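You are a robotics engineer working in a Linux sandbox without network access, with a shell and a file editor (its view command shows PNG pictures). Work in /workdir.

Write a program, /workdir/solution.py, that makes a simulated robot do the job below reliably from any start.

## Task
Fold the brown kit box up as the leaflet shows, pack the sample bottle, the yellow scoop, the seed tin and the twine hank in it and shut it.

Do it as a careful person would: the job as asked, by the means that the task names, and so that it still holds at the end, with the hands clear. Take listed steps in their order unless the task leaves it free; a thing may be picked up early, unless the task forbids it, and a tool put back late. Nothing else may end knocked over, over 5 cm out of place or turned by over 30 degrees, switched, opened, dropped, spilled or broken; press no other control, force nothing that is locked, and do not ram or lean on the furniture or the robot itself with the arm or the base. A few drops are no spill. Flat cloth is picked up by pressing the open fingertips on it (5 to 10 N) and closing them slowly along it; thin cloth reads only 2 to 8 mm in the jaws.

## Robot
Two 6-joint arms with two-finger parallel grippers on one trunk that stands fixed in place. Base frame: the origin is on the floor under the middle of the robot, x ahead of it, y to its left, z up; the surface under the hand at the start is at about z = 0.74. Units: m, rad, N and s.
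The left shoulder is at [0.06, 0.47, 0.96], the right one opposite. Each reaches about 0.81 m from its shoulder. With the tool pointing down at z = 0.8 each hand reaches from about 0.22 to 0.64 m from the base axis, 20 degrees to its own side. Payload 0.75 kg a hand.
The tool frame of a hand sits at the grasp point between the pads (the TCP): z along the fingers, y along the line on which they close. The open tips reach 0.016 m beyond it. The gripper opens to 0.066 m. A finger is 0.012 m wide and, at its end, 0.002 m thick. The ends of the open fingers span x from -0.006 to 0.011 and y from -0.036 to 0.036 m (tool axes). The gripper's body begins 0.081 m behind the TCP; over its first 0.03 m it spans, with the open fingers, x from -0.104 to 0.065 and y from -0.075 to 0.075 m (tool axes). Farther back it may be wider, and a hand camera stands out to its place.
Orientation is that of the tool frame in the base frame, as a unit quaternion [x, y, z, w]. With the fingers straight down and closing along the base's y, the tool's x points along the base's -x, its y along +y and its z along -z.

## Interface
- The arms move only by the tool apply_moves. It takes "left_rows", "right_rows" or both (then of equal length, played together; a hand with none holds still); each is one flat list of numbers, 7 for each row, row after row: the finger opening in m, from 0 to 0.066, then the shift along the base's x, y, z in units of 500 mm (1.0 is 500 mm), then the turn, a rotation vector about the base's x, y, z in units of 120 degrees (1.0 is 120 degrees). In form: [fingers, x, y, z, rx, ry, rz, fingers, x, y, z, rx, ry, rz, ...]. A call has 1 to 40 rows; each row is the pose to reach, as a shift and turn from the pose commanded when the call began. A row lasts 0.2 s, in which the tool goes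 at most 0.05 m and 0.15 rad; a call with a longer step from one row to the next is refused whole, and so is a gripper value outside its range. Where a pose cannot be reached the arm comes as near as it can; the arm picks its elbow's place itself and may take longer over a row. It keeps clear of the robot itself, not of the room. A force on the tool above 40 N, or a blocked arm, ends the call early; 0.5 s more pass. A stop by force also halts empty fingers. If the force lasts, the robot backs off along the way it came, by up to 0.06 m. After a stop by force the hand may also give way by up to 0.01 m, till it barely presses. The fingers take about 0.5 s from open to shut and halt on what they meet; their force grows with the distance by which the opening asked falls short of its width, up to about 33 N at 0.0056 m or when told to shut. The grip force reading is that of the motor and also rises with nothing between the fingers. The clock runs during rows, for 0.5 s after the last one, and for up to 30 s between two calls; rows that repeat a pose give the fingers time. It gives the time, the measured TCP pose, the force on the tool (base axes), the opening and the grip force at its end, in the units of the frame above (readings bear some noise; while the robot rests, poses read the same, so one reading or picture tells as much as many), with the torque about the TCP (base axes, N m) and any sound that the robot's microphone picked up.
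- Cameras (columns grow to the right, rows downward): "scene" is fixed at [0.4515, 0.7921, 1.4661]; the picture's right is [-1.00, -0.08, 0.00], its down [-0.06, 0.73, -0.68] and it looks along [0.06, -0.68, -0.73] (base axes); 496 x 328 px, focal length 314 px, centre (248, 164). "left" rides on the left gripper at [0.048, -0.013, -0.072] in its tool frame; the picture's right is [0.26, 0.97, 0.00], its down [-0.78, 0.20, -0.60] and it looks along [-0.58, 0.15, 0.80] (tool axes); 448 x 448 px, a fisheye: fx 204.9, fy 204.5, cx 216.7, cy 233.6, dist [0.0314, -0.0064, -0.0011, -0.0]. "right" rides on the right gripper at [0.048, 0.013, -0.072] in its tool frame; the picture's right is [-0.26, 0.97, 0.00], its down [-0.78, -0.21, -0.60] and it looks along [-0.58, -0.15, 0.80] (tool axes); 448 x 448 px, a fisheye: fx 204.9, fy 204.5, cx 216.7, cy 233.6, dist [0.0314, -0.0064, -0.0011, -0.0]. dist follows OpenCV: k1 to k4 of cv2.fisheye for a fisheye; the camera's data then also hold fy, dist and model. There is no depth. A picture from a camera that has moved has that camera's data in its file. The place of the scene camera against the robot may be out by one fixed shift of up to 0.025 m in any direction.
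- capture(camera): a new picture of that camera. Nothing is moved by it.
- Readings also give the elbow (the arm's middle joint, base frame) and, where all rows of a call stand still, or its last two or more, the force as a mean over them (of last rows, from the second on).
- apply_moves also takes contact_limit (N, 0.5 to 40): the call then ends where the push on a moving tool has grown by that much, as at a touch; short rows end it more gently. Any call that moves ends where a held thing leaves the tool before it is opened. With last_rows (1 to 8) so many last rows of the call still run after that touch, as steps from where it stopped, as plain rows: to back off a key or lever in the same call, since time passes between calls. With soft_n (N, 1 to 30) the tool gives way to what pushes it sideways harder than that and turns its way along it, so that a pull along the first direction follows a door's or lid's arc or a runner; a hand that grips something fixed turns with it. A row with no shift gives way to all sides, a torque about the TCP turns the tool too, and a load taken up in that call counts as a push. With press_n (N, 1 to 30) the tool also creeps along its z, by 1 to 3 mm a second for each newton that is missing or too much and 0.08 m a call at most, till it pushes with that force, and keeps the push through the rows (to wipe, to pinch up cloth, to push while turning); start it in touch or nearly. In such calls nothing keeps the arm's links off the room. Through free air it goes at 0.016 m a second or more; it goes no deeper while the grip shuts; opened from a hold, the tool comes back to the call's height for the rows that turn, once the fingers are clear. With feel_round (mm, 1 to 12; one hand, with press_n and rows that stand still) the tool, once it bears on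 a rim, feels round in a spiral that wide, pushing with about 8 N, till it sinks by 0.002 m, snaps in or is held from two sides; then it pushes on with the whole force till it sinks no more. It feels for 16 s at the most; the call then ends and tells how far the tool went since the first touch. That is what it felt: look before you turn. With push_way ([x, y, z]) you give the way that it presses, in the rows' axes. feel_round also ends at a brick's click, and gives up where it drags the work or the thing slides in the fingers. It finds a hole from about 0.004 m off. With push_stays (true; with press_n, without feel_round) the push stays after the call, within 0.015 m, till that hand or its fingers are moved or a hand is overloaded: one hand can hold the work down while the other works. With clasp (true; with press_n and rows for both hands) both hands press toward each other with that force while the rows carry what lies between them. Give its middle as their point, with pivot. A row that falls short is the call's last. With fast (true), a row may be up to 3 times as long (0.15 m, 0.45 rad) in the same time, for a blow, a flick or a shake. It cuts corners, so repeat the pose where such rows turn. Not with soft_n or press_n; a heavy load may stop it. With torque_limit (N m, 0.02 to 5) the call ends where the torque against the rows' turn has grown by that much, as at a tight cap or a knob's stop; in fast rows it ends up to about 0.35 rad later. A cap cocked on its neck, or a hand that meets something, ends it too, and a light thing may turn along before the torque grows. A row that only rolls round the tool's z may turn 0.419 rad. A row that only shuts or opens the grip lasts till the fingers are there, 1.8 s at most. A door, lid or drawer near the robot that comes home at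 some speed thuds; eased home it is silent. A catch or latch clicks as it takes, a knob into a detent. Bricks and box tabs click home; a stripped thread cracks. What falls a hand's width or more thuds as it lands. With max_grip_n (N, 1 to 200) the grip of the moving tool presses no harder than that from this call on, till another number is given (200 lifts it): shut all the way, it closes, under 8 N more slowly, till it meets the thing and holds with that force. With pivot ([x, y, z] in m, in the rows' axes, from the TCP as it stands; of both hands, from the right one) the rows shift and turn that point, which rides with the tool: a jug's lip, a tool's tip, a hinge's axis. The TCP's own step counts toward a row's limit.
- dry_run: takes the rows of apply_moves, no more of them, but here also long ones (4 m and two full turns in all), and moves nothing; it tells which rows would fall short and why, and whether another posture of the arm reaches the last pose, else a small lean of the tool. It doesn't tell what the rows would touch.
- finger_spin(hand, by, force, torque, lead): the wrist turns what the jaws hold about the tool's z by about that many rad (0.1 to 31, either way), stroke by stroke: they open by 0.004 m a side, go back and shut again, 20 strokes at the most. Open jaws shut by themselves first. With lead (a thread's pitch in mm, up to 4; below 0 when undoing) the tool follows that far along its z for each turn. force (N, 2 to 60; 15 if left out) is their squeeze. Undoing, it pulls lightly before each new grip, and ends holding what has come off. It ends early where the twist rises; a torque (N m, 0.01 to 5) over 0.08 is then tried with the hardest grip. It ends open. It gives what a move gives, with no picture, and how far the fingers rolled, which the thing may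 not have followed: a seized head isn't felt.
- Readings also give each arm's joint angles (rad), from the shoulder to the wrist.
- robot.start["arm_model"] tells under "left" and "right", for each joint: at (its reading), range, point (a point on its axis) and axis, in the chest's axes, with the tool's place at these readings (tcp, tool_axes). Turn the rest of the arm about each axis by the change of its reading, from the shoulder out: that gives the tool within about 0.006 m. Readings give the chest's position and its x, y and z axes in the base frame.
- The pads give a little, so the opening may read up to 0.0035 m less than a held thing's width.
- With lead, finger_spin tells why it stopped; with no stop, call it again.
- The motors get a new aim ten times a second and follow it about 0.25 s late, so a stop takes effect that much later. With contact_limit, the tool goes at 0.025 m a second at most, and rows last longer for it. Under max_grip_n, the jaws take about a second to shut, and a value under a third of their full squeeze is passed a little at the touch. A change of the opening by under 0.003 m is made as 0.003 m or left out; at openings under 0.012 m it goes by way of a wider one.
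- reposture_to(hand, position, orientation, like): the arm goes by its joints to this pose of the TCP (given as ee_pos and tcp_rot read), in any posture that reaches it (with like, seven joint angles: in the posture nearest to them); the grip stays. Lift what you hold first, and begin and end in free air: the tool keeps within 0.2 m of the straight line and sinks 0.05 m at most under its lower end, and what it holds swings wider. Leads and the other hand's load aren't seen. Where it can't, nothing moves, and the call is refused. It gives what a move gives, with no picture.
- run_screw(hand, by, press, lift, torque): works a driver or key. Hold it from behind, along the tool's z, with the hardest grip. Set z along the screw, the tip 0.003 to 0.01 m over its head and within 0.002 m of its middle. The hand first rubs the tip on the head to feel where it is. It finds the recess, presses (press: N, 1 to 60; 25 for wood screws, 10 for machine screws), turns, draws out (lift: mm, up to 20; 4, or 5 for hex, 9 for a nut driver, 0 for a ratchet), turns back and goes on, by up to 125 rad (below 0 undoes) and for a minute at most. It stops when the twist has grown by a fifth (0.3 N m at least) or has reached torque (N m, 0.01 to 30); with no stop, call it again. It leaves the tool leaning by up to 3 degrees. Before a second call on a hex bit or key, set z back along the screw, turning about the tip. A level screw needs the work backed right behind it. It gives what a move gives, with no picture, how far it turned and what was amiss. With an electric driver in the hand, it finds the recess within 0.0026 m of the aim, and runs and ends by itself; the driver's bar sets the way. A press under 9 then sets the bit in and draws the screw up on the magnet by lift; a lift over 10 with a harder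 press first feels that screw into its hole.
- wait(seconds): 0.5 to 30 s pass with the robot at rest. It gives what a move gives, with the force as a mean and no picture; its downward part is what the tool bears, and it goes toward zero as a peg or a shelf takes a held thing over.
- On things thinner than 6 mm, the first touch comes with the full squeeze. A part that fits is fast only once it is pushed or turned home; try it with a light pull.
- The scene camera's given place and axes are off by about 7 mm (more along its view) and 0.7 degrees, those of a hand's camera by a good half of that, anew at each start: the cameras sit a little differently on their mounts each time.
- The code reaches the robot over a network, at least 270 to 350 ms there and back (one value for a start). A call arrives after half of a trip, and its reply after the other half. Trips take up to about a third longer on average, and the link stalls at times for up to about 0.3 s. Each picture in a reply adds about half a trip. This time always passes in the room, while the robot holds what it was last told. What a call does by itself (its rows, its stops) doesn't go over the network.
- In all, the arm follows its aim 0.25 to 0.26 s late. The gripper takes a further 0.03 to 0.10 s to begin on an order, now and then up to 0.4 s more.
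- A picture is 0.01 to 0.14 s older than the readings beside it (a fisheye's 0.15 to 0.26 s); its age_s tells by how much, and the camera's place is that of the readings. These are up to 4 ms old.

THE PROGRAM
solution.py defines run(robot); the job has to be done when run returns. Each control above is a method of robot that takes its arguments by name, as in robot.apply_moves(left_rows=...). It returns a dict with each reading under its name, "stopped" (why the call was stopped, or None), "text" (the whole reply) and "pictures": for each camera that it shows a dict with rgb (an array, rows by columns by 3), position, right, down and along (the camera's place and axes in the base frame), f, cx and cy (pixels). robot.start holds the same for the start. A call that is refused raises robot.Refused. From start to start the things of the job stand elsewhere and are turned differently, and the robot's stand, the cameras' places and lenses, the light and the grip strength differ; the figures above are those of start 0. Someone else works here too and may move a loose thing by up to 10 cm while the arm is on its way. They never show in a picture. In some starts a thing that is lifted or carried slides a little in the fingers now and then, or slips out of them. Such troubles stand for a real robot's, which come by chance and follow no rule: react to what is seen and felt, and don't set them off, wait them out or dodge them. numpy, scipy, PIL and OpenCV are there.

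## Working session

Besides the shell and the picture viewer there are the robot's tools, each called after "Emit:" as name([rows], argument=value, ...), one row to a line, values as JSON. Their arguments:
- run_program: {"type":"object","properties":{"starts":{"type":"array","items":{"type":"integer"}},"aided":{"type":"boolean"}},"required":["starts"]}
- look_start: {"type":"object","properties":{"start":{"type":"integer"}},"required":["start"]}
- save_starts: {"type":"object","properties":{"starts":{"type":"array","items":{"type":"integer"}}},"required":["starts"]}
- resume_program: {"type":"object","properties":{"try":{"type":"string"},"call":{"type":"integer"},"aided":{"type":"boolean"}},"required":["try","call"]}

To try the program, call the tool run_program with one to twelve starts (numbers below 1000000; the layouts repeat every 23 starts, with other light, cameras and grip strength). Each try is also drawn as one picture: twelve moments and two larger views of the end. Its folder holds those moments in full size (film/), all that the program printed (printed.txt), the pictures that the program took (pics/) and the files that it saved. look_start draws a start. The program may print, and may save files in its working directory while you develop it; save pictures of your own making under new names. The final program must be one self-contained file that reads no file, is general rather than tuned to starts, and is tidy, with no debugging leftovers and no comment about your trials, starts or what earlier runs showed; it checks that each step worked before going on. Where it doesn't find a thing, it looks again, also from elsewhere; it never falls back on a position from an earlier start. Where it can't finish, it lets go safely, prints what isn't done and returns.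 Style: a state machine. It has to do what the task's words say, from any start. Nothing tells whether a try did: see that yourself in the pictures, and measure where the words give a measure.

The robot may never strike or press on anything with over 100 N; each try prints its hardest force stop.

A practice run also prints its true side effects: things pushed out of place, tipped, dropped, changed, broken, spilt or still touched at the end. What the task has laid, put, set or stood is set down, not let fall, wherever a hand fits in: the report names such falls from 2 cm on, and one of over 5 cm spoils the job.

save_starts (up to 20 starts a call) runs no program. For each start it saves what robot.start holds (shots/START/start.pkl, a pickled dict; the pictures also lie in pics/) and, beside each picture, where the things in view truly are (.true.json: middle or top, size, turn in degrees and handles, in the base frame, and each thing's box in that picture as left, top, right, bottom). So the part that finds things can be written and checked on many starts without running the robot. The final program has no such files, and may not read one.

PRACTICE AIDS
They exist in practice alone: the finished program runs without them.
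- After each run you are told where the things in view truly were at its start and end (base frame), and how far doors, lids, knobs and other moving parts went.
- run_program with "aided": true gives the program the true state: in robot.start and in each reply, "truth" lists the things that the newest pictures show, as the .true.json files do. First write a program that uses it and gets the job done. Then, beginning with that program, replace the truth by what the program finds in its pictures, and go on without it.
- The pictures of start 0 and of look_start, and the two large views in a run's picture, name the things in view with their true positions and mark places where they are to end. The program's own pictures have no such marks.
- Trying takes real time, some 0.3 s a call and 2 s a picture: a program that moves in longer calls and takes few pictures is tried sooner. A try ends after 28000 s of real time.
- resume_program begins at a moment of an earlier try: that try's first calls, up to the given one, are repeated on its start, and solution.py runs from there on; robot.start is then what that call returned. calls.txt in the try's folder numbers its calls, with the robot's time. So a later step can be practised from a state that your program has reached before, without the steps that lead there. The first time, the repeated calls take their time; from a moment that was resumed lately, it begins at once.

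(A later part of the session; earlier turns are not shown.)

Emit:
run_program(starts=[0,1,2,4,5,6,7,8,3,17,19,10], aided=true)

```text
start 0: the program ran to its end; ended at 1403 s after 829 calls; force stops 11, the hardest at 46 N; side effects: kit board was pushed out of place; picture: runs/069_start0/film.png
truly, at the start (base frame, m): brown kit box middle [0.47, 0.252, 0.741], turned -11.0 degrees; sample bottle middle [0.573, -0.021, 0.759], turned -90.0 degrees; brown kit box inside top [0.47, 0.254, 0.743], turned -11.0 degrees; yellow scoop middle [0.574, -0.127, 0.759], turned -90.0 degrees; seed tin middle [0.488, -0.013, 0.759], turned -90.0 degrees; twine hank middle [0.489, -0.123, 0.759], turned -90.0 degrees; brown kit box left front ear middle [0.332, 0.187, 0.741], turned to -0.0 degrees (shut 90.0, open 0.0); brown kit box left side middle [0.349, 0.276, 0.741], turned to 0.0 degrees (shut 90.0, open 0.0); brown kit box wall top middle [0.448, 0.141, 0.741], turned to -0.0 degrees (shut 90.0, open 0.0); brown kit box inner wall middle [0.444, 0.117, 0.741], turned to -0.0 degrees (shut 90.0, open 0.0); brown kit box front wall middle [0.453, 0.166, 0.741], turned to -0.0 degrees (shut 90.0, open 0.0); goods board middle [0.528, -0.068, 0.748], turned -90.0 degrees; brown kit box left back ear middle [0.366, 0.362, 0.741], turned to 0.0 degrees (shut 90.0, open 0.0); brown kit box back wall middle [0.487, 0.339, 0.741], turned to -0.0 degrees (shut 90.0, open 0.0); brown kit box right front ear middle [0.574, 0.14, 0.741], turned to -0.0 degrees (shut 90.0, open 0.0); brown kit box right side middle [0.591, 0.229, 0.741], turned to 0.0 degrees (shut 90.0, open 0.0)
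truly, at the end (base frame, m): brown kit box middle [0.414, 0.265, 0.742], turned 179.0 degrees; sample bottle middle [0.624, -0.07, 0.759], turned -101.0 degrees; brown kit box inside top [0.414, 0.263, 0.743], turned 179.0 degrees; yellow scoop middle [0.603, -0.176, 0.759], turned -102.0 degrees; seed tin middle [0.543, -0.045, 0.759], turned -102.0 degrees; twine hank middle [0.522, -0.154, 0.759], turned -102.0 degrees; brown kit box inner wall middle [0.415, 0.378, 0.784], turned to 58.7 degrees (shut 90.0, open 0.0); brown kit box wall top middle [0.415, 0.373, 0.761], turned to 2.5 degrees (shut 90.0, open 0.0); brown kit box left front ear middle [0.492, 0.329, 0.766], turned to 85.1 degrees (shut 90.0, open 0.0); brown kit box front wall middle [0.415, 0.351, 0.751], turned to 24.8 degrees (shut 90.0, open 0.0); brown kit box right front ear middle [0.337, 0.331, 0.766], turned to 84.4 degrees (shut 90.0, open 0.0); brown kit box right back ear middle [0.305, 0.179, 0.762], turned to -9.5 degrees (shut 90.0, open 0.0); brown kit box left side middle [0.518, 0.264, 0.763], turned to 83.5 degrees (shut 90.0, open 0.0); brown kit box right lid wing middle [0.299, 0.092, 0.742], turned to 0.1 degrees (shut 90.0, open 0.0); brown kit box lid middle [0.412, 0.093, 0.741], turned to 0.0 degrees (shut 90.0, open 0.0); brown kit box back wall middle [0.413, 0.176, 0.742], turned to -0.0 degrees (shut 90.0, open 0.0)
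truly, parts that move: brown kit box left front ear turns from 90 (shut) to 0 (open) degrees: -0 at the start, -24.6 to 160.3 on the way, 85.1 at the end; brown kit box left side turns from 90 (shut) to 0 (open) degrees: 0 at the start, 0 to 146.4 on the way, 83.5 at the end; brown kit box wall top turns from 90 (shut) to 0 (open) degrees: -0 at the start, -0.5 to 14.4 on the way, 2.5 at the end; brown kit box inner wall turns from 90 (shut) to 0 (open) degrees: -0 at the start, -0.6 to 109.8 on the way, 58.7 at the end; brown kit box front wall turns from 90 (shut) to 0 (open) degrees: -0 at the start, -4.9 to 85.1 on the way, 24.8 at the end; brown kit box left back ear turns from 90 (shut) to 0 (open) degrees: 0 at the start, -24.9 to 0 on the way, -7.9 at the end; brown kit box back wall turns from 90 (shut) to 0 (open) degrees: -0 at the start, -1 to 3.1 on the way, -0 at the end; brown kit box right front ear turns from 90 (shut) to 0 (open) degrees: -0 at the start, -27.6 to 157.2 on the way, 84.4 at the end

start 1: the program ran to its end; ended at 1400 s after 713 calls; force stops 22, the hardest at 59 N; side effects: kit board was pushed out of place; kit lid is still touched; picture: runs/069_start1/film.png
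truly, at the start (base frame, m): brown kit box middle [0.434, 0.327, 0.741], turned 26.0 degrees; sample bottle middle [0.506, -0.09, 0.759], turned -125.0 degrees; brown kit box inside top [0.433, 0.329, 0.743], turned 26.0 degrees; yellow scoop middle [0.445, -0.178, 0.759], turned -125.0 degrees; seed tin middle [0.441, -0.035, 0.759], turned -125.0 degrees; twine hank middle [0.378, -0.125, 0.759], turned -125.0 degrees; brown kit box left front ear middle [0.364, 0.192, 0.741], turned to -0.0 degrees (shut 90.0, open 0.0); brown kit box left side middle [0.324, 0.273, 0.741], turned to 0.0 degrees (shut 90.0, open 0.0); brown kit box front wall middle [0.473, 0.248, 0.741], turned to -0.0 degrees (shut 90.0, open 0.0); brown kit box wall top middle [0.484, 0.226, 0.741], turned to -0.0 degrees (shut 90.0, open 0.0); brown kit box inner wall middle [0.495, 0.204, 0.741], turned to -0.0 degrees (shut 90.0, open 0.0); goods board middle [0.442, -0.103, 0.748], turned -125.0 degrees; brown kit box left back ear middle [0.285, 0.352, 0.741], turned to 0.0 degrees (shut 90.0, open 0.0); brown kit box back wall middle [0.395, 0.406, 0.741], turned to -0.0 degrees (shut 90.0, open 0.0); brown kit box right front ear middle [0.584, 0.3, 0.741], turned to -0.0 degrees (shut 90.0, open 0.0); brown kit box right side middle [0.545, 0.381, 0.741], turned to 0.0 degrees (shut 90.0, open 0.0)
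truly, at the end (base frame, m): brown kit box middle [0.383, 0.257, 0.742], turned 169.0 degrees; sample bottle middle [0.506, -0.126, 0.759], turned -118.0 degrees; brown kit box inside top [0.383, 0.255, 0.743], turned 169.0 degrees; yellow scoop middle [0.454, -0.218, 0.759], turned -119.0 degrees; brown kit box lid middle [0.349, 0.089, 0.741], turned to 0.8 degrees (shut 90.0, open 0.0); brown kit box back wall middle [0.365, 0.17, 0.742], turned to -1.1 degrees (shut 90.0, open 0.0); brown kit box lid flap middle [0.333, 0.012, 0.742], turned to 0.8 degrees (shut 90.0, open 0.0); brown kit box right lid wing middle [0.238, 0.109, 0.742], turned to 0.1 degrees (shut 90.0, open 0.0); brown kit box right back ear middle [0.27, 0.191, 0.764], turned to 11.2 degrees (shut 90.0, open 0.0); brown kit box left lid wing middle [0.459, 0.064, 0.742], turned to 0.2 degrees (shut 90.0, open 0.0); brown kit box left back ear middle [0.468, 0.151, 0.764], turned to -5.6 degrees (shut 90.0, open 0.0); brown kit box wall top middle [0.396, 0.319, 0.785], turned to 79.8 degrees (shut 90.0, open 0.0); brown kit box right side middle [0.283, 0.277, 0.763], turned to 88.8 degrees (shut 90.0, open 0.0); brown kit box left side middle [0.483, 0.237, 0.763], turned to 88.6 degrees (shut 90.0, open 0.0); brown kit box inner wall middle [0.395, 0.316, 0.765], turned to 99.1 degrees (shut 90.0, open 0.0); brown kit box front wall middle [0.396, 0.323, 0.763], turned to 89.4 degrees (shut 90.0, open 0.0)
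truly, parts that move: brown kit box left front ear turns from 90 (shut) to 0 (open) degrees: -0 at the start, -20 to 159.9 on the way, 89.5 at the end; brown kit box left side turns from 90 (shut) to 0 (open) degrees: 0 at the start, 0 to 144.7 on the way, 88.6 at the end; brown kit box front wall turns from 90 (shut) to 0 (open) degrees: -0 at the start, -0.1 to 92.6 on the way, 89.4 at the end; brown kit box wall top turns from 90 (shut) to 0 (open) degrees: -0 at the start, -0 to 81.1 on the way, 79.8 at the end; brown kit box inner wall turns from 90 (shut) to 0 (open) degrees: -0 at the start, -0.3 to 154.1 on the way, 99.1 at the end; brown kit box left back ear turns from 90 (shut) to 0 (open) degrees: 0 at the start, -20.3 to 0.7 on the way, -5.6 at the end; brown kit box back wall turns from 90 (shut) to 0 (open) degrees: -0 at the start, -4 to 5 on the way, -1.1 at the end; brown kit box right front ear turns from 90 (shut) to 0 (open) degrees: -0 at the start, -23.3 to 160.5 on the way, 89.5 at the end

start 2: the program ran to its end; ended at 1400 s after 806 calls; force stops 5, the hardest at 48 N; side effects: kit flap is still touched; picture: runs/069_start2/film.png
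truly, at the start (base frame, m): brown kit box middle [0.433, 0.102, 0.741], turned 13.0 degrees; sample bottle middle [0.531, -0.285, 0.759], turned -177.0 degrees; brown kit box inside top [0.433, 0.104, 0.743], turned 13.0 degrees; yellow scoop middle [0.424, -0.291, 0.759], turned -177.0 degrees; seed tin middle [0.534, -0.199, 0.759], turned -177.0 degrees; twine hank middle [0.425, -0.206, 0.759], turned -177.0 degrees; goods board middle [0.482, -0.242, 0.748], turned -177.0 degrees; brown kit box left side middle [0.313, 0.074, 0.741], turned to 0.0 degrees (shut 90.0, open 0.0); brown kit box left front ear middle [0.333, -0.014, 0.741], turned to -0.0 degrees (shut 90.0, open 0.0); brown kit box left back ear middle [0.294, 0.16, 0.741], turned to 0.0 degrees (shut 90.0, open 0.0); brown kit box front wall middle [0.453, 0.016, 0.741], turned to -0.0 degrees (shut 90.0, open 0.0); brown kit box wall top middle [0.458, -0.008, 0.741], turned to -0.0 degrees (shut 90.0, open 0.0); brown kit box inner wall middle [0.464, -0.032, 0.741], turned to -0.0 degrees (shut 90.0, open 0.0); brown kit box back wall middle [0.413, 0.188, 0.741], turned to -0.0 degrees (shut 90.0, open 0.0); brown kit box left lid wing middle [0.284, 0.246, 0.741], turned to 0.0 degrees (shut 90.0, open 0.0); red tray middle [0.664, -0.44, 0.752], turned -90.0 degrees
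truly, at the end (base frame, m): brown kit box middle [0.439, 0.34, 0.742], turned 155.0 degrees; sample bottle middle [0.531, -0.285, 0.759], turned -177.0 degrees; brown kit box inside top [0.438, 0.338, 0.743], turned 155.0 degrees; yellow scoop middle [0.424, -0.291, 0.759], turned -177.0 degrees; seed tin middle [0.534, -0.199, 0.759], turned -177.0 degrees; twine hank middle [0.425, -0.206, 0.759], turned -177.0 degrees; brown kit box lid flap middle [0.332, 0.114, 0.741], turned to -0.0 degrees (shut 90.0, open 0.0); brown kit box inner wall middle [0.497, 0.464, 0.742], turned to -0.1 degrees (shut 90.0, open 0.0); brown kit box wall top middle [0.487, 0.442, 0.742], turned to -0.2 degrees (shut 90.0, open 0.0); brown kit box front wall middle [0.476, 0.42, 0.742], turned to 0.2 degrees (shut 90.0, open 0.0); brown kit box lid middle [0.366, 0.185, 0.741], turned to -0.0 degrees (shut 90.0, open 0.0); brown kit box left front ear middle [0.536, 0.366, 0.765], turned to 85.8 degrees (shut 90.0, open 0.0); brown kit box right front ear middle [0.398, 0.431, 0.765], turned to 86.2 degrees (shut 90.0, open 0.0); brown kit box left lid wing middle [0.467, 0.134, 0.742], turned to 0.1 degrees (shut 90.0, open 0.0); brown kit box right lid wing middle [0.262, 0.23, 0.742], turned to 0.3 degrees (shut 90.0, open 0.0); brown kit box left side middle [0.532, 0.296, 0.763], turned to 84.6 degrees (shut 90.0, open 0.0)
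truly, parts that move: brown kit box left side turns from 90 (shut) to 0 (open) degrees: 0 at the start, 0 to 144.4 on the way, 84.6 at the end; brown kit box left front ear turns from 90 (shut) to 0 (open) degrees: -0 at the start, -21.6 to 160.5 on the way, 85.8 at the end; brown kit box left back ear turns from 90 (shut) to 0 (open) degrees: 0 at the start, -21.7 to 0.3 on the way, -7.4 at the end; brown kit box front wall turns from 90 (shut) to 0 (open) degrees: -0 at the start, -0 to 1.2 on the way, 0.2 at the end; brown kit box wall top turns from 90 (shut) to 0 (open) degrees: -0 at the start, -0.3 to 0.6 on the way, -0.2 at the end; brown kit box inner wall turns from 90 (shut) to 0 (open) degrees: -0 at the start, -0.4 to 0.4 on the way, -0.1 at the end; brown kit box back wall turns from 90 (shut) to 0 (open) degrees: -0 at the start, -0.8 to 0.1 on the way, 0 at the end; brown kit box left lid wing turns from 90 (shut) to 0 (open) degrees: 0 at the start, 0 to 0.1 on the way, 0.1 at the end

start 4: the program ran to its end; ended at 1305 s after 724 calls; force stops 20, the hardest at 50 N; side effects: none; picture: runs/069_start4/film.png
truly, at the start (base frame, m): brown kit box middle [0.412, 0.322, 0.741], turned -33.0 degrees; sample bottle middle [0.368, -0.015, 0.759], turned 13.0 degrees; brown kit box inside top [0.412, 0.323, 0.743], turned -33.0 degrees; yellow scoop middle [0.472, 0.009, 0.759], turned 13.0 degrees; seed tin middle [0.379, -0.1, 0.759], turned 13.0 degrees; twine hank middle [0.486, -0.075, 0.759], turned 13.0 degrees; goods board middle [0.424, -0.048, 0.748], turned 13.0 degrees; brown kit box front wall middle [0.364, 0.248, 0.741], turned to -0.0 degrees (shut 90.0, open 0.0); brown kit box wall top middle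 [0.35, 0.227, 0.741], turned to -0.0 degrees (shut 90.0, open 0.0); brown kit box inner wall middle [0.337, 0.206, 0.741], turned to -0.0 degrees (shut 90.0, open 0.0); brown kit box right side middle [0.515, 0.255, 0.741], turned to 0.0 degrees (shut 90.0, open 0.0); brown kit box right front ear middle [0.466, 0.18, 0.741], turned to -0.0 degrees (shut 90.0, open 0.0); brown kit box back wall middle [0.459, 0.396, 0.741], turned to -0.0 degrees (shut 90.0, open 0.0); brown kit box left side middle [0.308, 0.389, 0.741], turned to 0.0 degrees (shut 90.0, open 0.0); brown kit box left front ear middle [0.259, 0.312, 0.741], turned to -0.0 degrees (shut 90.0, open 0.0); brown kit box right back ear middle [0.562, 0.329, 0.741], turned to 0.0 degrees (shut 90.0, open 0.0)
truly, at the end (base frame, m): brown kit box middle [0.438, 0.344, 0.742], turned 156.0 degrees; sample bottle middle [0.369, -0.017, 0.759], turned 12.0 degrees; brown kit box inside top [0.438, 0.343, 0.743], turned 156.0 degrees; yellow scoop middle [0.473, 0.005, 0.759], turned 12.0 degrees; seed tin middle [0.378, -0.102, 0.759], turned 12.0 degrees; brown kit box right back ear middle [0.305, 0.308, 0.762], turned to -8.0 degrees (shut 90.0, open 0.0); brown kit box right side middle [0.344, 0.386, 0.763], turned to 84.6 degrees (shut 90.0, open 0.0); brown kit box right front ear middle [0.395, 0.435, 0.765], turned to 86.1 degrees (shut 90.0, open 0.0); brown kit box back wall middle [0.402, 0.263, 0.742], turned to -0.0 degrees (shut 90.0, open 0.0); brown kit box right lid wing middle [0.264, 0.231, 0.742], turned to 0.1 degrees (shut 90.0, open 0.0); brown kit box lid middle [0.369, 0.188, 0.741], turned to 0.0 degrees (shut 90.0, open 0.0); brown kit box left back ear middle [0.499, 0.221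, 0.763], turned to -2.9 degrees (shut 90.0, open 0.0); brown kit box left side middle [0.534, 0.302, 0.763], turned to 82.5 degrees (shut 90.0, open 0.0); brown kit box front wall middle [0.474, 0.425, 0.742], turned to -0.0 degrees (shut 90.0, open 0.0); brown kit box left front ear middle [0.536, 0.372, 0.766], turned to 85.8 degrees (shut 90.0, open 0.0); brown kit box lid flap middle [0.337, 0.116, 0.741], turned to 0.0 degrees (shut 90.0, open 0.0)
truly, parts that move: brown kit box front wall turns from 90 (shut) to 0 (open) degrees: -0 at the start, -0 to 1.2 on the way, -0 at the end; brown kit box wall top turns from 90 (shut) to 0 (open) degrees: -0 at the start, -0 to 10.8 on the way, 0.1 at the end; brown kit box inner wall turns from 90 (shut) to 0 (open) degrees: -0 at the start, -0.2 to 10.6 on the way, -0.1 at the end; brown kit box right side turns from 90 (shut) to 0 (open) degrees: 0 at the start, 0 to 146.1 on the way, 84.6 at the end; brown kit box right front ear turns from 90 (shut) to 0 (open) degrees: -0 at the start, -23.2 to 160.1 on the way, 86.1 at the end; brown kit box back wall turns from 90 (shut) to 0 (open) degrees: -0 at the start, -1.2 to 0.1 on the way, -0 at the end; brown kit box left side turns from 90 (shut) to 0 (open) degrees: 0 at the start, 0 to 142.6 on the way, 82.5 at the end; brown kit box left front ear turns from 90 (shut) to 0 (open) degrees: -0 at the start, -16.3 to 160.8 on the way, 85.8 at the end
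Not done: could not fold the front wall up, nor what follows it.

start 5: the program ran to its end; ended at 1401 s after 813 calls; force stops 3, the hardest at 46 N; side effects: kit flap is still touched; picture: runs/069_start5/film.png
truly, at the start (base frame, m): brown kit box middle [0.387, 0.262, 0.741], turned -141.0 degrees; sample bottle middle [0.439, -0.102, 0.759], turned -7.0 degrees; brown kit box inside top [0.388, 0.26, 0.743], turned -141.0 degrees; yellow scoop middle [0.545, -0.114, 0.759], turned -7.0 degrees; seed tin middle [0.421, -0.185, 0.759], turned -7.0 degrees; twine hank middle [0.53, -0.198, 0.759], turned -7.0 degrees; brown kit box right side middle [0.292, 0.184, 0.741], turned to 0.0 degrees (shut 90.0, open 0.0); brown kit box right back ear middle [0.348, 0.116, 0.741], turned to 0.0 degrees (shut 90.0, open 0.0); goods board middle [0.48, -0.152, 0.748], turned -7.0 degrees; brown kit box right front ear middle [0.235, 0.254, 0.741], turned to -0.0 degrees (shut 90.0, open 0.0); brown kit box back wall middle [0.443, 0.193, 0.741], turned to -0.0 degrees (shut 90.0, open 0.0); brown kit box right lid wing middle [0.41, 0.056, 0.741], turned to 0.0 degrees (shut 90.0, open 0.0); brown kit box front wall middle [0.331, 0.33, 0.741], turned to -0.0 degrees (shut 90.0, open 0.0); brown kit box wall top middle [0.316, 0.349, 0.741], turned to -0.0 degrees (shut 90.0, open 0.0); brown kit box lid middle [0.496, 0.129, 0.741], turned to -0.0 degrees (shut 90.0, open 0.0); brown kit box inner wall middle [0.3, 0.368, 0.741], turned to -0.0 degrees (shut 90.0, open 0.0)
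truly, at the end (base frame, m): brown kit box middle [0.452, 0.345, 0.742], turned 157.0 degrees; sample bottle middle [0.439, -0.102, 0.759], turned -7.0 degrees; brown kit box inside top [0.452, 0.344, 0.743], turned 157.0 degrees; yellow scoop middle [0.545, -0.114, 0.759], turned -7.0 degrees; brown kit box inner wall middle [0.507, 0.471, 0.742], turned to -0.0 degrees (shut 90.0, open 0.0); brown kit box lid flap middle [0.353, 0.116, 0.741], turned to -0.0 degrees (shut 90.0, open 0.0); brown kit box wall top middle [0.497, 0.449, 0.742], turned to 0.0 degrees (shut 90.0, open 0.0); brown kit box front wall middle [0.487, 0.426, 0.742], turned to -0.0 degrees (shut 90.0, open 0.0); brown kit box lid middle [0.384, 0.188, 0.741], turned to -0.0 degrees (shut 90.0, open 0.0); brown kit box left front ear middle [0.549, 0.374, 0.766], turned to 86.0 degrees (shut 90.0, open 0.0); brown kit box right front ear middle [0.407, 0.436, 0.766], turned to 85.5 degrees (shut 90.0, open 0.0); brown kit box left lid wing middle [0.487, 0.141, 0.742], turned to 0.0 degrees (shut 90.0, open 0.0); brown kit box right lid wing middle [0.279, 0.231, 0.742], turned to 0.0 degrees (shut 90.0, open 0.0); brown kit box back wall middle [0.417, 0.264, 0.742], turned to 0.0 degrees (shut 90.0, open 0.0); brown kit box left side middle [0.547, 0.304, 0.763], turned to 83.9 degrees (shut 90.0, open 0.0); brown kit box right side middle [0.357, 0.387, 0.763], turned to 83.1 degrees (shut 90.0, open 0.0)
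truly, parts that move: brown kit box right side turns from 90 (shut) to 0 (open) degrees: 0 at the start, 0 to 142.1 on the way, 83.1 at the end; brown kit box right back ear turns from 90 (shut) to 0 (open) degrees: 0 at the start, -18.1 to 0.1 on the way, -4.1 at the end; brown kit box right front ear turns from 90 (shut) to 0 (open) degrees: -0 at the start, -18.1 to 158.7 on the way, 85.5 at the end; brown kit box back wall turns from 90 (shut) to 0 (open) degrees: -0 at the start, -1.6 to 0.1 on the way, 0 at the end; brown kit box right lid wing turns from 90 (shut) to 0 (open) degrees: 0 at the start, 0 to 0 on the way, 0 at the end; brown kit box front wall turns from 90 (shut) to 0 (open) degrees: -0 at the start, -0 to 1.2 on the way, -0 at the end; brown kit box wall top turns from 90 (shut) to 0 (open) degrees: -0 at the start, -0 to 0.2 on the way, 0 at the end; brown kit box lid turns from 90 (shut) to 0 (open) degrees: -0 at the start, -0.8 to 0.2 on the way, -0 at the end

start 6: the program ran to its end; ended at 1401 s after 811 calls; force stops 5, the hardest at 50 N; side effects: kit flap is still touched; picture: runs/069_start6/film.png
truly, at the start (base frame, m): brown kit box middle [0.433, 0.147, 0.741], turned 20.0 degrees; sample bottle middle [0.425, -0.279, 0.759], turned 86.0 degrees; brown kit box inside top [0.432, 0.148, 0.743], turned 20.0 degrees; yellow scoop middle [0.432, -0.173, 0.759], turned 86.0 degrees; seed tin middle [0.51, -0.293, 0.759], turned 86.0 degrees; twine hank middle [0.517, -0.183, 0.759], turned 86.0 degrees; goods board middle [0.473, -0.235, 0.748], turned 86.0 degrees; brown kit box left side middle [0.317, 0.105, 0.741], turned to 0.0 degrees (shut 90.0, open 0.0); brown kit box left front ear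 middle [0.347, 0.02, 0.741], turned to -0.0 degrees (shut 90.0, open 0.0); brown kit box front wall middle [0.462, 0.063, 0.741], turned to -0.0 degrees (shut 90.0, open 0.0); brown kit box left back ear middle [0.288, 0.188, 0.741], turned to 0.0 degrees (shut 90.0, open 0.0); brown kit box wall top middle [0.471, 0.04, 0.741], turned to -0.0 degrees (shut 90.0, open 0.0); brown kit box inner wall middle [0.479, 0.017, 0.741], turned to -0.0 degrees (shut 90.0, open 0.0); brown kit box back wall middle [0.403, 0.23, 0.741], turned to -0.0 degrees (shut 90.0, open 0.0); brown kit box left lid wing middle [0.268, 0.273, 0.741], turned to 0.0 degrees (shut 90.0, open 0.0); brown kit box lid middle [0.375, 0.308, 0.741], turned to -0.0 degrees (shut 90.0, open 0.0)
truly, at the end (base frame, m): brown kit box middle [0.426, 0.34, 0.742], turned 157.0 degrees; sample bottle middle [0.425, -0.279, 0.759], turned 86.0 degrees; brown kit box inside top [0.426, 0.338, 0.743], turned 157.0 degrees; yellow scoop middle [0.432, -0.173, 0.759], turned 86.0 degrees; seed tin middle [0.51, -0.293, 0.759], turned 86.0 degrees; twine hank middle [0.517, -0.183, 0.759], turned 86.0 degrees; brown kit box lid flap middle [0.331, 0.109, 0.741], turned to -0.0 degrees (shut 90.0, open 0.0); brown kit box inner wall middle [0.479, 0.467, 0.742], turned to -0.6 degrees (shut 90.0, open 0.0); brown kit box wall top middle [0.47, 0.444, 0.742], turned to -0.5 degrees (shut 90.0, open 0.0); brown kit box front wall middle [0.46, 0.421, 0.742], turned to 0.2 degrees (shut 90.0, open 0.0); brown kit box lid middle [0.361, 0.182, 0.741], turned to -0.0 degrees (shut 90.0, open 0.0); brown kit box left front ear middle [0.523, 0.371, 0.767], turned to 84.8 degrees (shut 90.0, open 0.0); brown kit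 box right front ear middle [0.38, 0.43, 0.767], turned to 85.5 degrees (shut 90.0, open 0.0); brown kit box left lid wing middle [0.464, 0.136, 0.742], turned to 0.3 degrees (shut 90.0, open 0.0); brown kit box right lid wing middle [0.255, 0.222, 0.742], turned to 0.2 degrees (shut 90.0, open 0.0); brown kit box back wall middle [0.392, 0.258, 0.742], turned to 0.2 degrees (shut 90.0, open 0.0)
truly, parts that move: brown kit box left side turns from 90 (shut) to 0 (open) degrees: 0 at the start, 0 to 142.9 on the way, 82.8 at the end; brown kit box left front ear turns from 90 (shut) to 0 (open) degrees: -0 at the start, -12.6 to 158.9 on the way, 84.8 at the end; brown kit box front wall turns from 90 (shut) to 0 (open) degrees: -0 at the start, -0 to 1.2 on the way, 0.2 at the end; brown kit box left back ear turns from 90 (shut) to 0 (open) degrees: 0 at the start, -12.8 to 0 on the way, -4.7 at the end; brown kit box wall top turns from 90 (shut) to 0 (open) degrees: -0 at the start, -0.7 to 0.5 on the way, -0.5 at the end; brown kit box inner wall turns from 90 (shut) to 0 (open) degrees: -0 at the start, -0.8 to 0.2 on the way, -0.6 at the end; brown kit box back wall turns from 90 (shut) to 0 (open) degrees: -0 at the start, -1.6 to 0.2 on the way, 0.2 at the end; brown kit box left lid wing turns from 90 (shut) to 0 (open) degrees: 0 at the start, 0 to 0.4 on the way, 0.3 at the end

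start 7: the program ran to its end; ended at 1401 s after 822 calls; force stops 8, the hardest at 48 N; side effects: kit flap is still touched; picture: runs/069_start7/film.png
truly, at the start (base frame, m): brown kit box middle [0.306, 0.214, 0.741], turned 30.0 degrees; sample bottle middle [0.478, -0.252, 0.759], turned -177.0 degrees; brown kit box inside top [0.305, 0.215, 0.743], turned 30.0 degrees; yellow scoop middle [0.371, -0.257, 0.759], turned -177.0 degrees; seed tin middle [0.482, -0.166, 0.759], turned -177.0 degrees; twine hank middle [0.372, -0.172, 0.759], turned -177.0 degrees; goods board middle [0.429, -0.209, 0.748], turned -177.0 degrees; brown kit box left front ear middle [0.246, 0.074, 0.741], turned to -0.0 degrees (shut 90.0, open 0.0); brown kit box wall top middle [0.363, 0.116, 0.741], turned to -0.0 degrees (shut 90.0, open 0.0); brown kit box front wall middle [0.351, 0.138, 0.741], turned to -0.0 degrees (shut 90.0, open 0.0); brown kit box inner wall middle [0.376, 0.095, 0.741], turned to -0.0 degrees (shut 90.0, open 0.0); brown kit box left side middle [0.2, 0.152, 0.741], turned to 0.0 degrees (shut 90.0, open 0.0); brown kit box left back ear middle [0.156, 0.228, 0.741], turned to 0.0 degrees (shut 90.0, open 0.0); brown kit box right front ear middle [0.458, 0.198, 0.741], turned to -0.0 degrees (shut 90.0, open 0.0); brown kit box back wall middle [0.262, 0.29, 0.741], turned to -0.0 degrees (shut 90.0, open 0.0); brown kit box right side middle [0.413, 0.276, 0.741], turned to 0.0 degrees (shut 90.0, open 0.0)
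truly, at the end (base frame, m): brown kit box middle [0.441, 0.347, 0.742], turned 156.0 degrees; sample bottle middle [0.478, -0.252, 0.759], turned -177.0 degrees; brown kit box inside top [0.441, 0.345, 0.743], turned 156.0 degrees; yellow scoop middle [0.371, -0.257, 0.759], turned -177.0 degrees; seed tin middle [0.482, -0.166, 0.759], turned -177.0 degrees; twine hank middle [0.372, -0.172, 0.759], turned -177.0 degrees; brown kit box inner wall middle [0.498, 0.472, 0.742], turned to -0.0 degrees (shut 90.0, open 0.0); brown kit box lid flap middle [0.339, 0.119, 0.741], turned to -0.0 degrees (shut 90.0, open 0.0); brown kit box wall top middle [0.488, 0.45, 0.742], turned to 0.0 degrees (shut 90.0, open 0.0); brown kit box front wall middle [0.477, 0.427, 0.742], turned to 0.0 degrees (shut 90.0, open 0.0); brown kit box lid middle [0.371, 0.191, 0.741], turned to -0.0 degrees (shut 90.0, open 0.0); brown kit box right front ear middle [0.398, 0.438, 0.766], turned to 86.6 degrees (shut 90.0, open 0.0); brown kit box left front ear middle [0.539, 0.374, 0.766], turned to 86.2 degrees (shut 90.0, open 0.0); brown kit box left lid wing middle [0.473, 0.142, 0.742], turned to 0.1 degrees (shut 90.0, open 0.0); brown kit box right lid wing middle [0.267, 0.235, 0.742], turned to 0.0 degrees (shut 90.0, open 0.0); brown kit box back wall middle [0.405, 0.266, 0.742], turned to 0.0 degrees (shut 90.0, open 0.0)
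truly, parts that move: brown kit box left front ear turns from 90 (shut) to 0 (open) degrees: -0 at the start, -15.3 to 158.5 on the way, 86.2 at the end; brown kit box wall top turns from 90 (shut) to 0 (open) degrees: -0 at the start, -0 to 0.3 on the way, 0 at the end; brown kit box front wall turns from 90 (shut) to 0 (open) degrees: -0 at the start, -0.1 to 1.2 on the way, 0 at the end; brown kit box inner wall turns from 90 (shut) to 0 (open) degrees: -0 at the start, -0.1 to -0 on the way, -0 at the end; brown kit box left side turns from 90 (shut) to 0 (open) degrees: 0 at the start, 0 to 141.7 on the way, 82.6 at the end; brown kit box left back ear turns from 90 (shut) to 0 (open) degrees: 0 at the start, -15.3 to 0.1 on the way, -2.7 at the end; brown kit box right front ear turns from 90 (shut) to 0 (open) degrees: -0 at the start, -20.3 to 158.2 on the way, 86.6 at the end; brown kit box back wall turns from 90 (shut) to 0 (open) degrees: -0 at the start, -1.5 to -0 on the way, 0 at the end

start 8: the program ran to its end; ended at 1401 s after 829 calls; force stops 3, the hardest at 40 N; side effects: kit flap is still touched; picture: runs/069_start8/film.png
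truly, at the start (base frame, m): brown kit box middle [0.485, 0.174, 0.741], turned -22.0 degrees; sample bottle middle [0.558, -0.217, 0.759], turned -115.0 degrees; brown kit box inside top [0.485, 0.176, 0.743], turned -22.0 degrees; yellow scoop middle [0.514, -0.314, 0.759], turned -115.0 degrees; seed tin middle [0.484, -0.174, 0.759], turned -115.0 degrees; twine hank middle [0.438, -0.274, 0.759], turned -115.0 degrees; brown kit box left front ear middle [0.337, 0.136, 0.741], turned to -0.0 degrees (shut 90.0, open 0.0); brown kit box inner wall middle [0.434, 0.046, 0.741], turned to -0.0 degrees (shut 90.0, open 0.0); brown kit box wall top middle [0.443, 0.069, 0.741], turned to -0.0 degrees (shut 90.0, open 0.0); brown kit box front wall middle [0.452, 0.092, 0.741], turned to -0.0 degrees (shut 90.0, open 0.0); brown kit box left side middle [0.37, 0.22, 0.741], turned to 0.0 degrees (shut 90.0, open 0.0); brown kit box right front ear middle [0.566, 0.045, 0.741], turned to -0.0 degrees (shut 90.0, open 0.0); goods board middle [0.498, -0.241, 0.748], turned -115.0 degrees; brown kit box left back ear middle [0.403, 0.301, 0.741], turned to 0.0 degrees (shut 90.0, open 0.0); brown kit box back wall middle [0.517, 0.256, 0.741], turned to -0.0 degrees (shut 90.0, open 0.0); brown kit box right side middle [0.599, 0.129, 0.741], turned to 0.0 degrees (shut 90.0, open 0.0)
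truly, at the end (base frame, m): brown kit box middle [0.443, 0.338, 0.742], turned 155.0 degrees; sample bottle middle [0.558, -0.217, 0.759], turned -115.0 degrees; brown kit box inside top [0.442, 0.336, 0.743], turned 155.0 degrees; yellow scoop middle [0.514, -0.314, 0.759], turned -115.0 degrees; seed tin middle [0.484, -0.174, 0.759], turned -115.0 degrees; twine hank middle [0.438, -0.274, 0.759], turned -115.0 degrees; brown kit box inner wall middle [0.5, 0.463, 0.742], turned to -0.2 degrees (shut 90.0, open 0.0); brown kit box lid flap middle [0.337, 0.111, 0.741], turned to -0.0 degrees (shut 90.0, open 0.0); brown kit box wall top middle [0.49, 0.441, 0.742], turned to -0.1 degrees (shut 90.0, open 0.0); brown kit box front wall middle [0.48, 0.418, 0.742], turned to 0.2 degrees (shut 90.0, open 0.0); brown kit box lid middle [0.37, 0.183, 0.741], turned to -0.0 degrees (shut 90.0, open 0.0); brown kit box left front ear middle [0.542, 0.364, 0.768], turned to 86.1 degrees (shut 90.0, open 0.0); brown kit box right front ear middle [0.4, 0.43, 0.766], turned to 85.8 degrees (shut 90.0, open 0.0); brown kit box right lid wing middle [0.267, 0.228, 0.742], turned to 0.1 degrees (shut 90.0, open 0.0); brown kit box left lid wing middle [0.472, 0.133, 0.742], turned to 0.1 degrees (shut 90.0, open 0.0); brown kit box back wall middle [0.405, 0.258, 0.742], turned to 0.0 degrees (shut 90.0, open 0.0)
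truly, parts that move: brown kit box left front ear turns from 90 (shut) to 0 (open) degrees: -0 at the start, -7.6 to 161.4 on the way, 86.1 at the end; brown kit box inner wall turns from 90 (shut) to 0 (open) degrees: -0 at the start, -0.2 to -0 on the way, -0.2 at the end; brown kit box wall top turns from 90 (shut) to 0 (open) degrees: -0 at the start, -0.1 to 0.2 on the way, -0.1 at the end; brown kit box front wall turns from 90 (shut) to 0 (open) degrees: -0 at the start, -0 to 1.2 on the way, 0.2 at the end; brown kit box left side turns from 90 (shut) to 0 (open) degrees: 0 at the start, 0 to 137.3 on the way, 79.1 at the end; brown kit box right front ear turns from 90 (shut) to 0 (open) degrees: -0 at the start, -13.6 to 160.2 on the way, 85.8 at the end; brown kit box left back ear turns from 90 (shut) to 0 (open) degrees: 0 at the start, -7.6 to 0.1 on the way, -0.8 at the end; brown kit box back wall turns from 90 (shut) to 0 (open) degrees: -0 at the start, -1.9 to 0.1 on the way, 0 at the end

start 3: the program ran to its end; ended at 522 s after 221 calls; force stops 0; side effects: none; picture: runs/069_start3/film.png
truly, at the start (base frame, m): brown kit box middle [0.421, 0.289, 0.741], turned -76.0 degrees; sample bottle middle [0.431, -0.017, 0.759], turned 16.0 degrees; brown kit box inside top [0.423, 0.29, 0.743], turned -76.0 degrees; yellow scoop middle [0.534, 0.012, 0.759], turned 16.0 degrees; seed tin middle [0.446, -0.101, 0.759], turned 16.0 degrees; twine hank middle [0.552, -0.071, 0.759], turned 16.0 degrees; brown kit box front wall middle [0.335, 0.267, 0.741], turned to -0.0 degrees (shut 90.0, open 0.0); brown kit box wall top middle [0.311, 0.261, 0.741], turned to -0.0 degrees (shut 90.0, open 0.0); brown kit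 box inner wall middle [0.288, 0.255, 0.741], turned to -0.0 degrees (shut 90.0, open 0.0); brown kit box right front ear middle [0.364, 0.148, 0.741], turned to 0.0 degrees (shut 90.0, open 0.0); brown kit box right side middle [0.452, 0.17, 0.741], turned to 0.0 degrees (shut 90.0, open 0.0); brown kit box back wall middle [0.506, 0.311, 0.741], turned to -0.0 degrees (shut 90.0, open 0.0); brown kit box left front ear middle [0.303, 0.386, 0.741], turned to -0.0 degrees (shut 90.0, open 0.0); brown kit box left side middle [0.39, 0.409, 0.741], turned to 0.0 degrees (shut 90.0, open 0.0); brown kit box right back ear middle [0.536, 0.192, 0.741], turned to 0.0 degrees (shut 90.0, open 0.0); brown kit box left back ear middle [0.475, 0.43, 0.741], turned to 0.0 degrees (shut 90.0, open 0.0)
truly, at the end (base frame, m): brown kit box middle [0.395, 0.323, 0.741], turned -78.0 degrees; sample bottle middle [0.357, 0.362, 0.752], turned 106.0 degrees; brown kit box inside top [0.396, 0.323, 0.743], turned -78.0 degrees; yellow scoop middle [0.427, 0.29, 0.752], turned 101.0 degrees; seed tin middle [0.407, 0.378, 0.752], turned -77.0 degrees; twine hank middle [0.379, 0.272, 0.752], turned 102.0 degrees; goods board middle [0.488, -0.047, 0.748], turned 16.0 degrees; brown kit box front wall middle [0.308, 0.304, 0.742], turned to 0.0 degrees (shut 90.0, open 0.0); brown kit box wall top middle [0.284, 0.299, 0.742], turned to -0.0 degrees (shut 90.0, open 0.0); brown kit box inner wall middle [0.26, 0.294, 0.742], turned to -0.0 degrees (shut 90.0, open 0.0); brown kit box left front ear middle [0.281, 0.424, 0.742], turned to 0.0 degrees (shut 90.0, open 0.0); brown kit box right front ear middle [0.332, 0.184, 0.742], turned to 0.0 degrees (shut 90.0, open 0.0);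 brown kit box left side middle [0.369, 0.443, 0.742], turned to 0.0 degrees (shut 90.0, open 0.0); brown kit box right side middle [0.421, 0.202, 0.742], turned to 0.0 degrees (shut 90.0, open 0.0); brown kit box back wall middle [0.481, 0.341, 0.741], turned to 0.0 degrees (shut 90.0, open 0.0); brown kit box left back ear middle [0.455, 0.461, 0.742], turned to 0.0 degrees (shut 90.0, open 0.0)
truly, parts that move: brown kit box front wall turns from 90 (shut) to 0 (open) degrees: -0 at the start, -0 to -0 on the way, 0 at the end; brown kit box wall top turns from 90 (shut) to 0 (open) degrees: -0 at the start, -0 to -0 on the way, -0 at the end; brown kit box inner wall turns from 90 (shut) to 0 (open) degrees: -0 at the start, -0 to -0 on the way, -0 at the end; brown kit box right front ear turns from 90 (shut) to 0 (open) degrees: 0 at the start, 0 to 0 on the way, 0 at the end; brown kit box right side turns from 90 (shut) to 0 (open) degrees: 0 at the start, 0 to 0 on the way, 0 at the end; brown kit box back wall turns from 90 (shut) to 0 (open) degrees: -0 at the start, -0 to -0 on the way, 0 at the end; brown kit box left front ear turns from 90 (shut) to 0 (open) degrees: -0 at the start, -0 to -0 on the way, 0 at the end; brown kit box left side turns from 90 (shut) to 0 (open) degrees: 0 at the start, 0 to 0 on the way, 0 at the end

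start 17: the program ran to its end; ended at 522 s after 222 calls; force stops 0; side effects: none; picture: runs/069_start17/film.png
truly, at the start (base frame, m): brown kit box middle [0.467, 0.322, 0.741], turned 29.0 degrees; sample bottle middle [0.611, -0.046, 0.759], turned -109.0 degrees; brown kit box inside top [0.466, 0.323, 0.743], turned 29.0 degrees; yellow scoop middle [0.576, -0.147, 0.759], turned -109.0 degrees; seed tin middle [0.534, -0.011, 0.759], turned -109.0 degrees; twine hank middle [0.498, -0.115, 0.759], turned -109.0 degrees; brown kit box left front ear middle [0.403, 0.183, 0.741], turned to -0.0 degrees (shut 90.0, open 0.0); brown kit box left side middle [0.359, 0.262, 0.741], turned to 0.0 degrees (shut 90.0, open 0.0); brown kit box front wall middle [0.51, 0.245, 0.741], turned to -0.0 degrees (shut 90.0, open 0.0); brown kit box wall top middle [0.522, 0.223, 0.741], turned to -0.0 degrees (shut 90.0, open 0.0); brown kit box inner wall middle [0.534, 0.202, 0.741], turned to -0.0 degrees (shut 90.0, open 0.0); brown kit box left back ear middle [0.317, 0.338, 0.741], turned to 0.0 degrees (shut 90.0, open 0.0); brown kit box back wall middle [0.424, 0.399, 0.741], turned to -0.0 degrees (shut 90.0, open 0.0); brown kit box left lid wing middle [0.283, 0.418, 0.741], turned to 0.0 degrees (shut 90.0, open 0.0); brown kit box right front ear middle [0.618, 0.303, 0.741], turned to -0.0 degrees (shut 90.0, open 0.0); brown kit box right side middle [0.574, 0.382, 0.741], turned to 0.0 degrees (shut 90.0, open 0.0)
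truly, at the end (base frame, m): brown kit box middle [0.467, 0.322, 0.741], turned 29.0 degrees; sample bottle middle [0.449, 0.283, 0.752], turned 29.0 degrees; brown kit box inside top [0.466, 0.323, 0.743], turned 29.0 degrees; yellow scoop middle [0.488, 0.362, 0.752], turned 29.0 degrees; seed tin middle [0.412, 0.322, 0.752], turned 30.0 degrees; twine hank middle [0.52, 0.323, 0.752], turned 29.0 degrees; brown kit box right side middle [0.574, 0.382, 0.742], turned to 0.0 degrees (shut 90.0, open 0.0); brown kit box front wall middle [0.51, 0.245, 0.742], turned to 0.0 degrees (shut 90.0, open 0.0); brown kit box right front ear middle [0.618, 0.303, 0.742], turned to 0.0 degrees (shut 90.0, open 0.0); brown kit box wall top middle [0.522, 0.223, 0.742], turned to -0.0 degrees (shut 90.0, open 0.0); brown kit box back wall middle [0.424, 0.399, 0.742], turned to 0.0 degrees (shut 90.0, open 0.0); brown kit box inner wall middle [0.534, 0.202, 0.742], turned to -0.0 degrees (shut 90.0, open 0.0); brown kit box right back ear middle [0.531, 0.458, 0.742], turned to 0.0 degrees (shut 90.0, open 0.0); brown kit box left side middle [0.359, 0.262, 0.742], turned to 0.0 degrees (shut 90.0, open 0.0); brown kit box left front ear middle [0.404, 0.183, 0.742], turned to 0.0 degrees (shut 90.0, open 0.0); brown kit box lid middle [0.383, 0.471, 0.742], turned to -0.0 degrees (shut 90.0, open 0.0)
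truly, parts that move: brown kit box left front ear turns from 90 (shut) to 0 (open) degrees: -0 at the start, -0 to -0 on the way, 0 at the end; brown kit box left side turns from 90 (shut) to 0 (open) degrees: 0 at the start, 0 to 0 on the way, 0 at the end; brown kit box front wall turns from 90 (shut) to 0 (open) degrees: -0 at the start, -0 to -0 on the way, 0 at the end; brown kit box wall top turns from 90 (shut) to 0 (open) degrees: -0 at the start, -0 to -0 on the way, -0 at the end; brown kit box inner wall turns from 90 (shut) to 0 (open) degrees: -0 at the start, -0 to -0 on the way, -0 at the end; brown kit box left back ear turns from 90 (shut) to 0 (open) degrees: 0 at the start, 0 to 0 on the way, 0 at the end; brown kit box back wall turns from 90 (shut) to 0 (open) degrees: -0 at the start, -0 to -0 on the way, 0 at the end; brown kit box left lid wing turns from 90 (shut) to 0 (open) degrees: 0 at the start, 0 to 0 on the way, 0 at the end

start 19: the program ran to its end; ended at 516 s after 216 calls; force stops 0; side effects: none; picture: runs/069_start19/film.png
truly, at the start (base frame, m): brown kit box middle [0.451, 0.169, 0.741], turned -36.0 degrees; sample bottle middle [0.491, -0.206, 0.759], turned 27.0 degrees; brown kit box inside top [0.452, 0.171, 0.743], turned -36.0 degrees; yellow scoop middle [0.586, -0.159, 0.759], turned 27.0 degrees; seed tin middle [0.521, -0.286, 0.759], turned 27.0 degrees; twine hank middle [0.62, -0.237, 0.759], turned 27.0 degrees; goods board middle [0.552, -0.226, 0.748], turned 27.0 degrees; brown kit box left front ear middle [0.298, 0.169, 0.741], turned to -0.0 degrees (shut 90.0, open 0.0); brown kit box inner wall middle [0.369, 0.058, 0.741], turned to -0.0 degrees (shut 90.0,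 open 0.0); brown kit box wall top middle [0.384, 0.078, 0.741], turned to -0.0 degrees (shut 90.0, open 0.0); brown kit box front wall middle [0.399, 0.098, 0.741], turned to -0.0 degrees (shut 90.0, open 0.0); brown kit box left side middle [0.351, 0.242, 0.741], turned to 0.0 degrees (shut 90.0, open 0.0); brown kit box right front ear middle [0.497, 0.024, 0.741], turned to -0.0 degrees (shut 90.0, open 0.0); red tray middle [0.714, -0.44, 0.752], turned -90.0 degrees; brown kit box left back ear middle [0.403, 0.313, 0.741], turned to 0.0 degrees (shut 90.0, open 0.0); brown kit box back wall middle [0.503, 0.241, 0.741], turned to -0.0 degrees (shut 90.0, open 0.0)
truly, at the end (base frame, m): brown kit box middle [0.415, 0.278, 0.742], turned -41.0 degrees; sample bottle middle [0.491, -0.206, 0.759], turned 27.0 degrees; brown kit box inside top [0.417, 0.279, 0.743], turned -41.0 degrees; yellow scoop middle [0.586, -0.159, 0.759], turned 27.0 degrees; seed tin middle [0.521, -0.286, 0.759], turned 27.0 degrees; twine hank middle [0.62, -0.237, 0.759], turned 27.0 degrees; brown kit box left side middle [0.323, 0.359, 0.742], turned to 0.0 degrees (shut 90.0, open 0.0); brown kit box left front ear middle [0.263, 0.291, 0.742], turned to 0.0 degrees (shut 90.0, open 0.0); brown kit box front wall middle [0.357, 0.211, 0.742], turned to 0.0 degrees (shut 90.0, open 0.0); brown kit box wall top middle [0.341, 0.193, 0.742], turned to 0.0 degrees (shut 90.0, open 0.0); brown kit box left back ear middle [0.381, 0.425, 0.742], turned to 0.1 degrees (shut 90.0, open 0.0); brown kit box inner wall middle [0.325, 0.174, 0.742], turned to 0.0 degrees (shut 90.0, open 0.0); brown kit box back wall middle [0.474, 0.344, 0.742], turned to 0.0 degrees (shut 90.0, open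 0.0); brown kit box right side middle [0.508, 0.196, 0.742], turned to 0.1 degrees (shut 90.0, open 0.0); brown kit box left lid wing middle [0.445, 0.483, 0.742], turned to 0.0 degrees (shut 90.0, open 0.0); brown kit box right front ear middle [0.448, 0.129, 0.742], turned to 0.0 degrees (shut 90.0, open 0.0)
truly, parts that move: brown kit box left front ear turns from 90 (shut) to 0 (open) degrees: -0 at the start, -0 to -0 on the way, 0 at the end; brown kit box inner wall turns from 90 (shut) to 0 (open) degrees: -0 at the start, -0 to -0 on the way, 0 at the end; brown kit box wall top turns from 90 (shut) to 0 (open) degrees: -0 at the start, -0 to -0 on the way, 0 at the end; brown kit box front wall turns from 90 (shut) to 0 (open) degrees: -0 at the start, -0 to -0 on the way, 0 at the end; brown kit box left side turns from 90 (shut) to 0 (open) degrees: 0 at the start, 0 to 0 on the way, 0 at the end; brown kit box right front ear turns from 90 (shut) to 0 (open) degrees: -0 at the start, -0 to -0 on the way, 0 at the end; brown kit box left back ear turns from 90 (shut) to 0 (open) degrees: 0 at the start, 0 to 0.1 on the way, 0.1 at the end; brown kit box back wall turns from 90 (shut) to 0 (open) degrees: -0 at the start, -0 to -0 on the way, 0 at the end
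Not done: could not pack the goods, nor what follows it.

start 10: the program ran to its end; ended at 523 s after 235 calls; force stops 0; side effects: none; picture: runs/069_start10/film.png
truly, at the start (base frame, m): brown kit box middle [0.365, 0.327, 0.741], turned 30.0 degrees; sample bottle middle [0.358, 0.079, 0.759], turned -1.0 degrees; brown kit box inside top [0.364, 0.328, 0.743], turned 30.0 degrees; yellow scoop middle [0.464, 0.076, 0.759], turned -1.0 degrees; seed tin middle [0.347, -0.006, 0.759], turned -1.0 degrees; twine hank middle [0.457, -0.008, 0.759], turned -1.0 degrees; goods board middle [0.403, 0.033, 0.748], turned -1.0 degrees; brown kit box back wall middle [0.32, 0.403, 0.741], turned to -0.0 degrees (shut 90.0, open 0.0); brown kit box left front ear middle [0.305, 0.186, 0.741], turned to -0.0 degrees (shut 90.0, open 0.0); brown kit box lid middle [0.278, 0.474, 0.741], turned to -0.0 degrees (shut 90.0, open 0.0); brown kit box right back ear middle [0.427, 0.465, 0.741], turned to 0.0 degrees (shut 90.0, open 0.0); brown kit box inner wall middle [0.435, 0.208, 0.741], turned to -0.0 degrees (shut 90.0, open 0.0); brown kit box right side middle [0.471, 0.389, 0.741], turned to 0.0 degrees (shut 90.0, open 0.0); brown kit box right lid wing middle [0.374, 0.534, 0.741], turned to 0.0 degrees (shut 90.0, open 0.0); brown kit box left back ear middle [0.215, 0.34, 0.741], turned to 0.0 degrees (shut 90.0, open 0.0); brown kit box wall top middle [0.423, 0.229, 0.741], turned to -0.0 degrees (shut 90.0, open 0.0)
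truly, at the end (base frame, m): brown kit box middle [0.453, 0.3, 0.741], turned 28.0 degrees; sample bottle middle [0.36, 0.072, 0.759], turned -4.0 degrees; brown kit box inside top [0.452, 0.302, 0.743], turned 28.0 degrees; yellow scoop middle [0.474, 0.34, 0.752], turned 28.0 degrees; seed tin middle [0.346, -0.012, 0.759], turned -4.0 degrees; twine hank middle [0.456, -0.019, 0.759], turned -4.0 degrees; brown kit box back wall middle [0.411, 0.378, 0.741], turned to 0.0 degrees (shut 90.0, open 0.0); brown kit box left back ear middle [0.303, 0.32, 0.742], turned to 0.1 degrees (shut 90.0, open 0.0); brown kit box lid middle [0.372, 0.452, 0.742], turned to 0.0 degrees (shut 90.0, open 0.0); goods board middle [0.404, 0.024, 0.748], turned -4.0 degrees; brown kit box left side middle [0.344, 0.242, 0.742], turned to 0.1 degrees (shut 90.0, open 0.0); brown kit box left lid wing middle [0.271, 0.401, 0.742], turned to 0.0 degrees (shut 90.0, open 0.0); brown kit box right back ear middle [0.52, 0.436, 0.742], turned to 0.1 degrees (shut 90.0, open 0.0); brown kit box front wall middle [0.494, 0.223, 0.742], turned to 0.0 degrees (shut 90.0, open 0.0); brown kit box right side middle [0.561, 0.358, 0.742], turned to 0.0 degrees (shut 90.0, open 0.0); brown kit box right lid wing middle [0.471, 0.507, 0.742], turned to 0.0 degrees (shut 90.0, open 0.0)
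truly, parts that move: brown kit box back wall turns from 90 (shut) to 0 (open) degrees: -0 at the start, -0 to -0 on the way, 0 at the end; brown kit box left front ear turns from 90 (shut) to 0 (open) degrees: -0 at the start, -0 to -0 on the way, 0 at the end; brown kit box lid turns from 90 (shut) to 0 (open) degrees: -0 at the start, -0 to -0 on the way, 0 at the end; brown kit box right back ear turns from 90 (shut) to 0 (open) degrees: 0 at the start, 0 to 0.1 on the way, 0.1 at the end; brown kit box inner wall turns from 90 (shut) to 0 (open) degrees: -0 at the start, -0 to -0 on the way, 0 at the end; brown kit box right side turns from 90 (shut) to 0 (open) degrees: 0 at the start, 0 to 0 on the way, 0 at the end; brown kit box right lid wing turns from 90 (shut) to 0 (open) degrees: 0 at the start, 0 to 0 on the way, 0 at the end; brown kit box left back ear turns from 90 (shut) to 0 (open) degrees: 0 at the start, 0 to 0.1 on the way, 0.1 at the end
```

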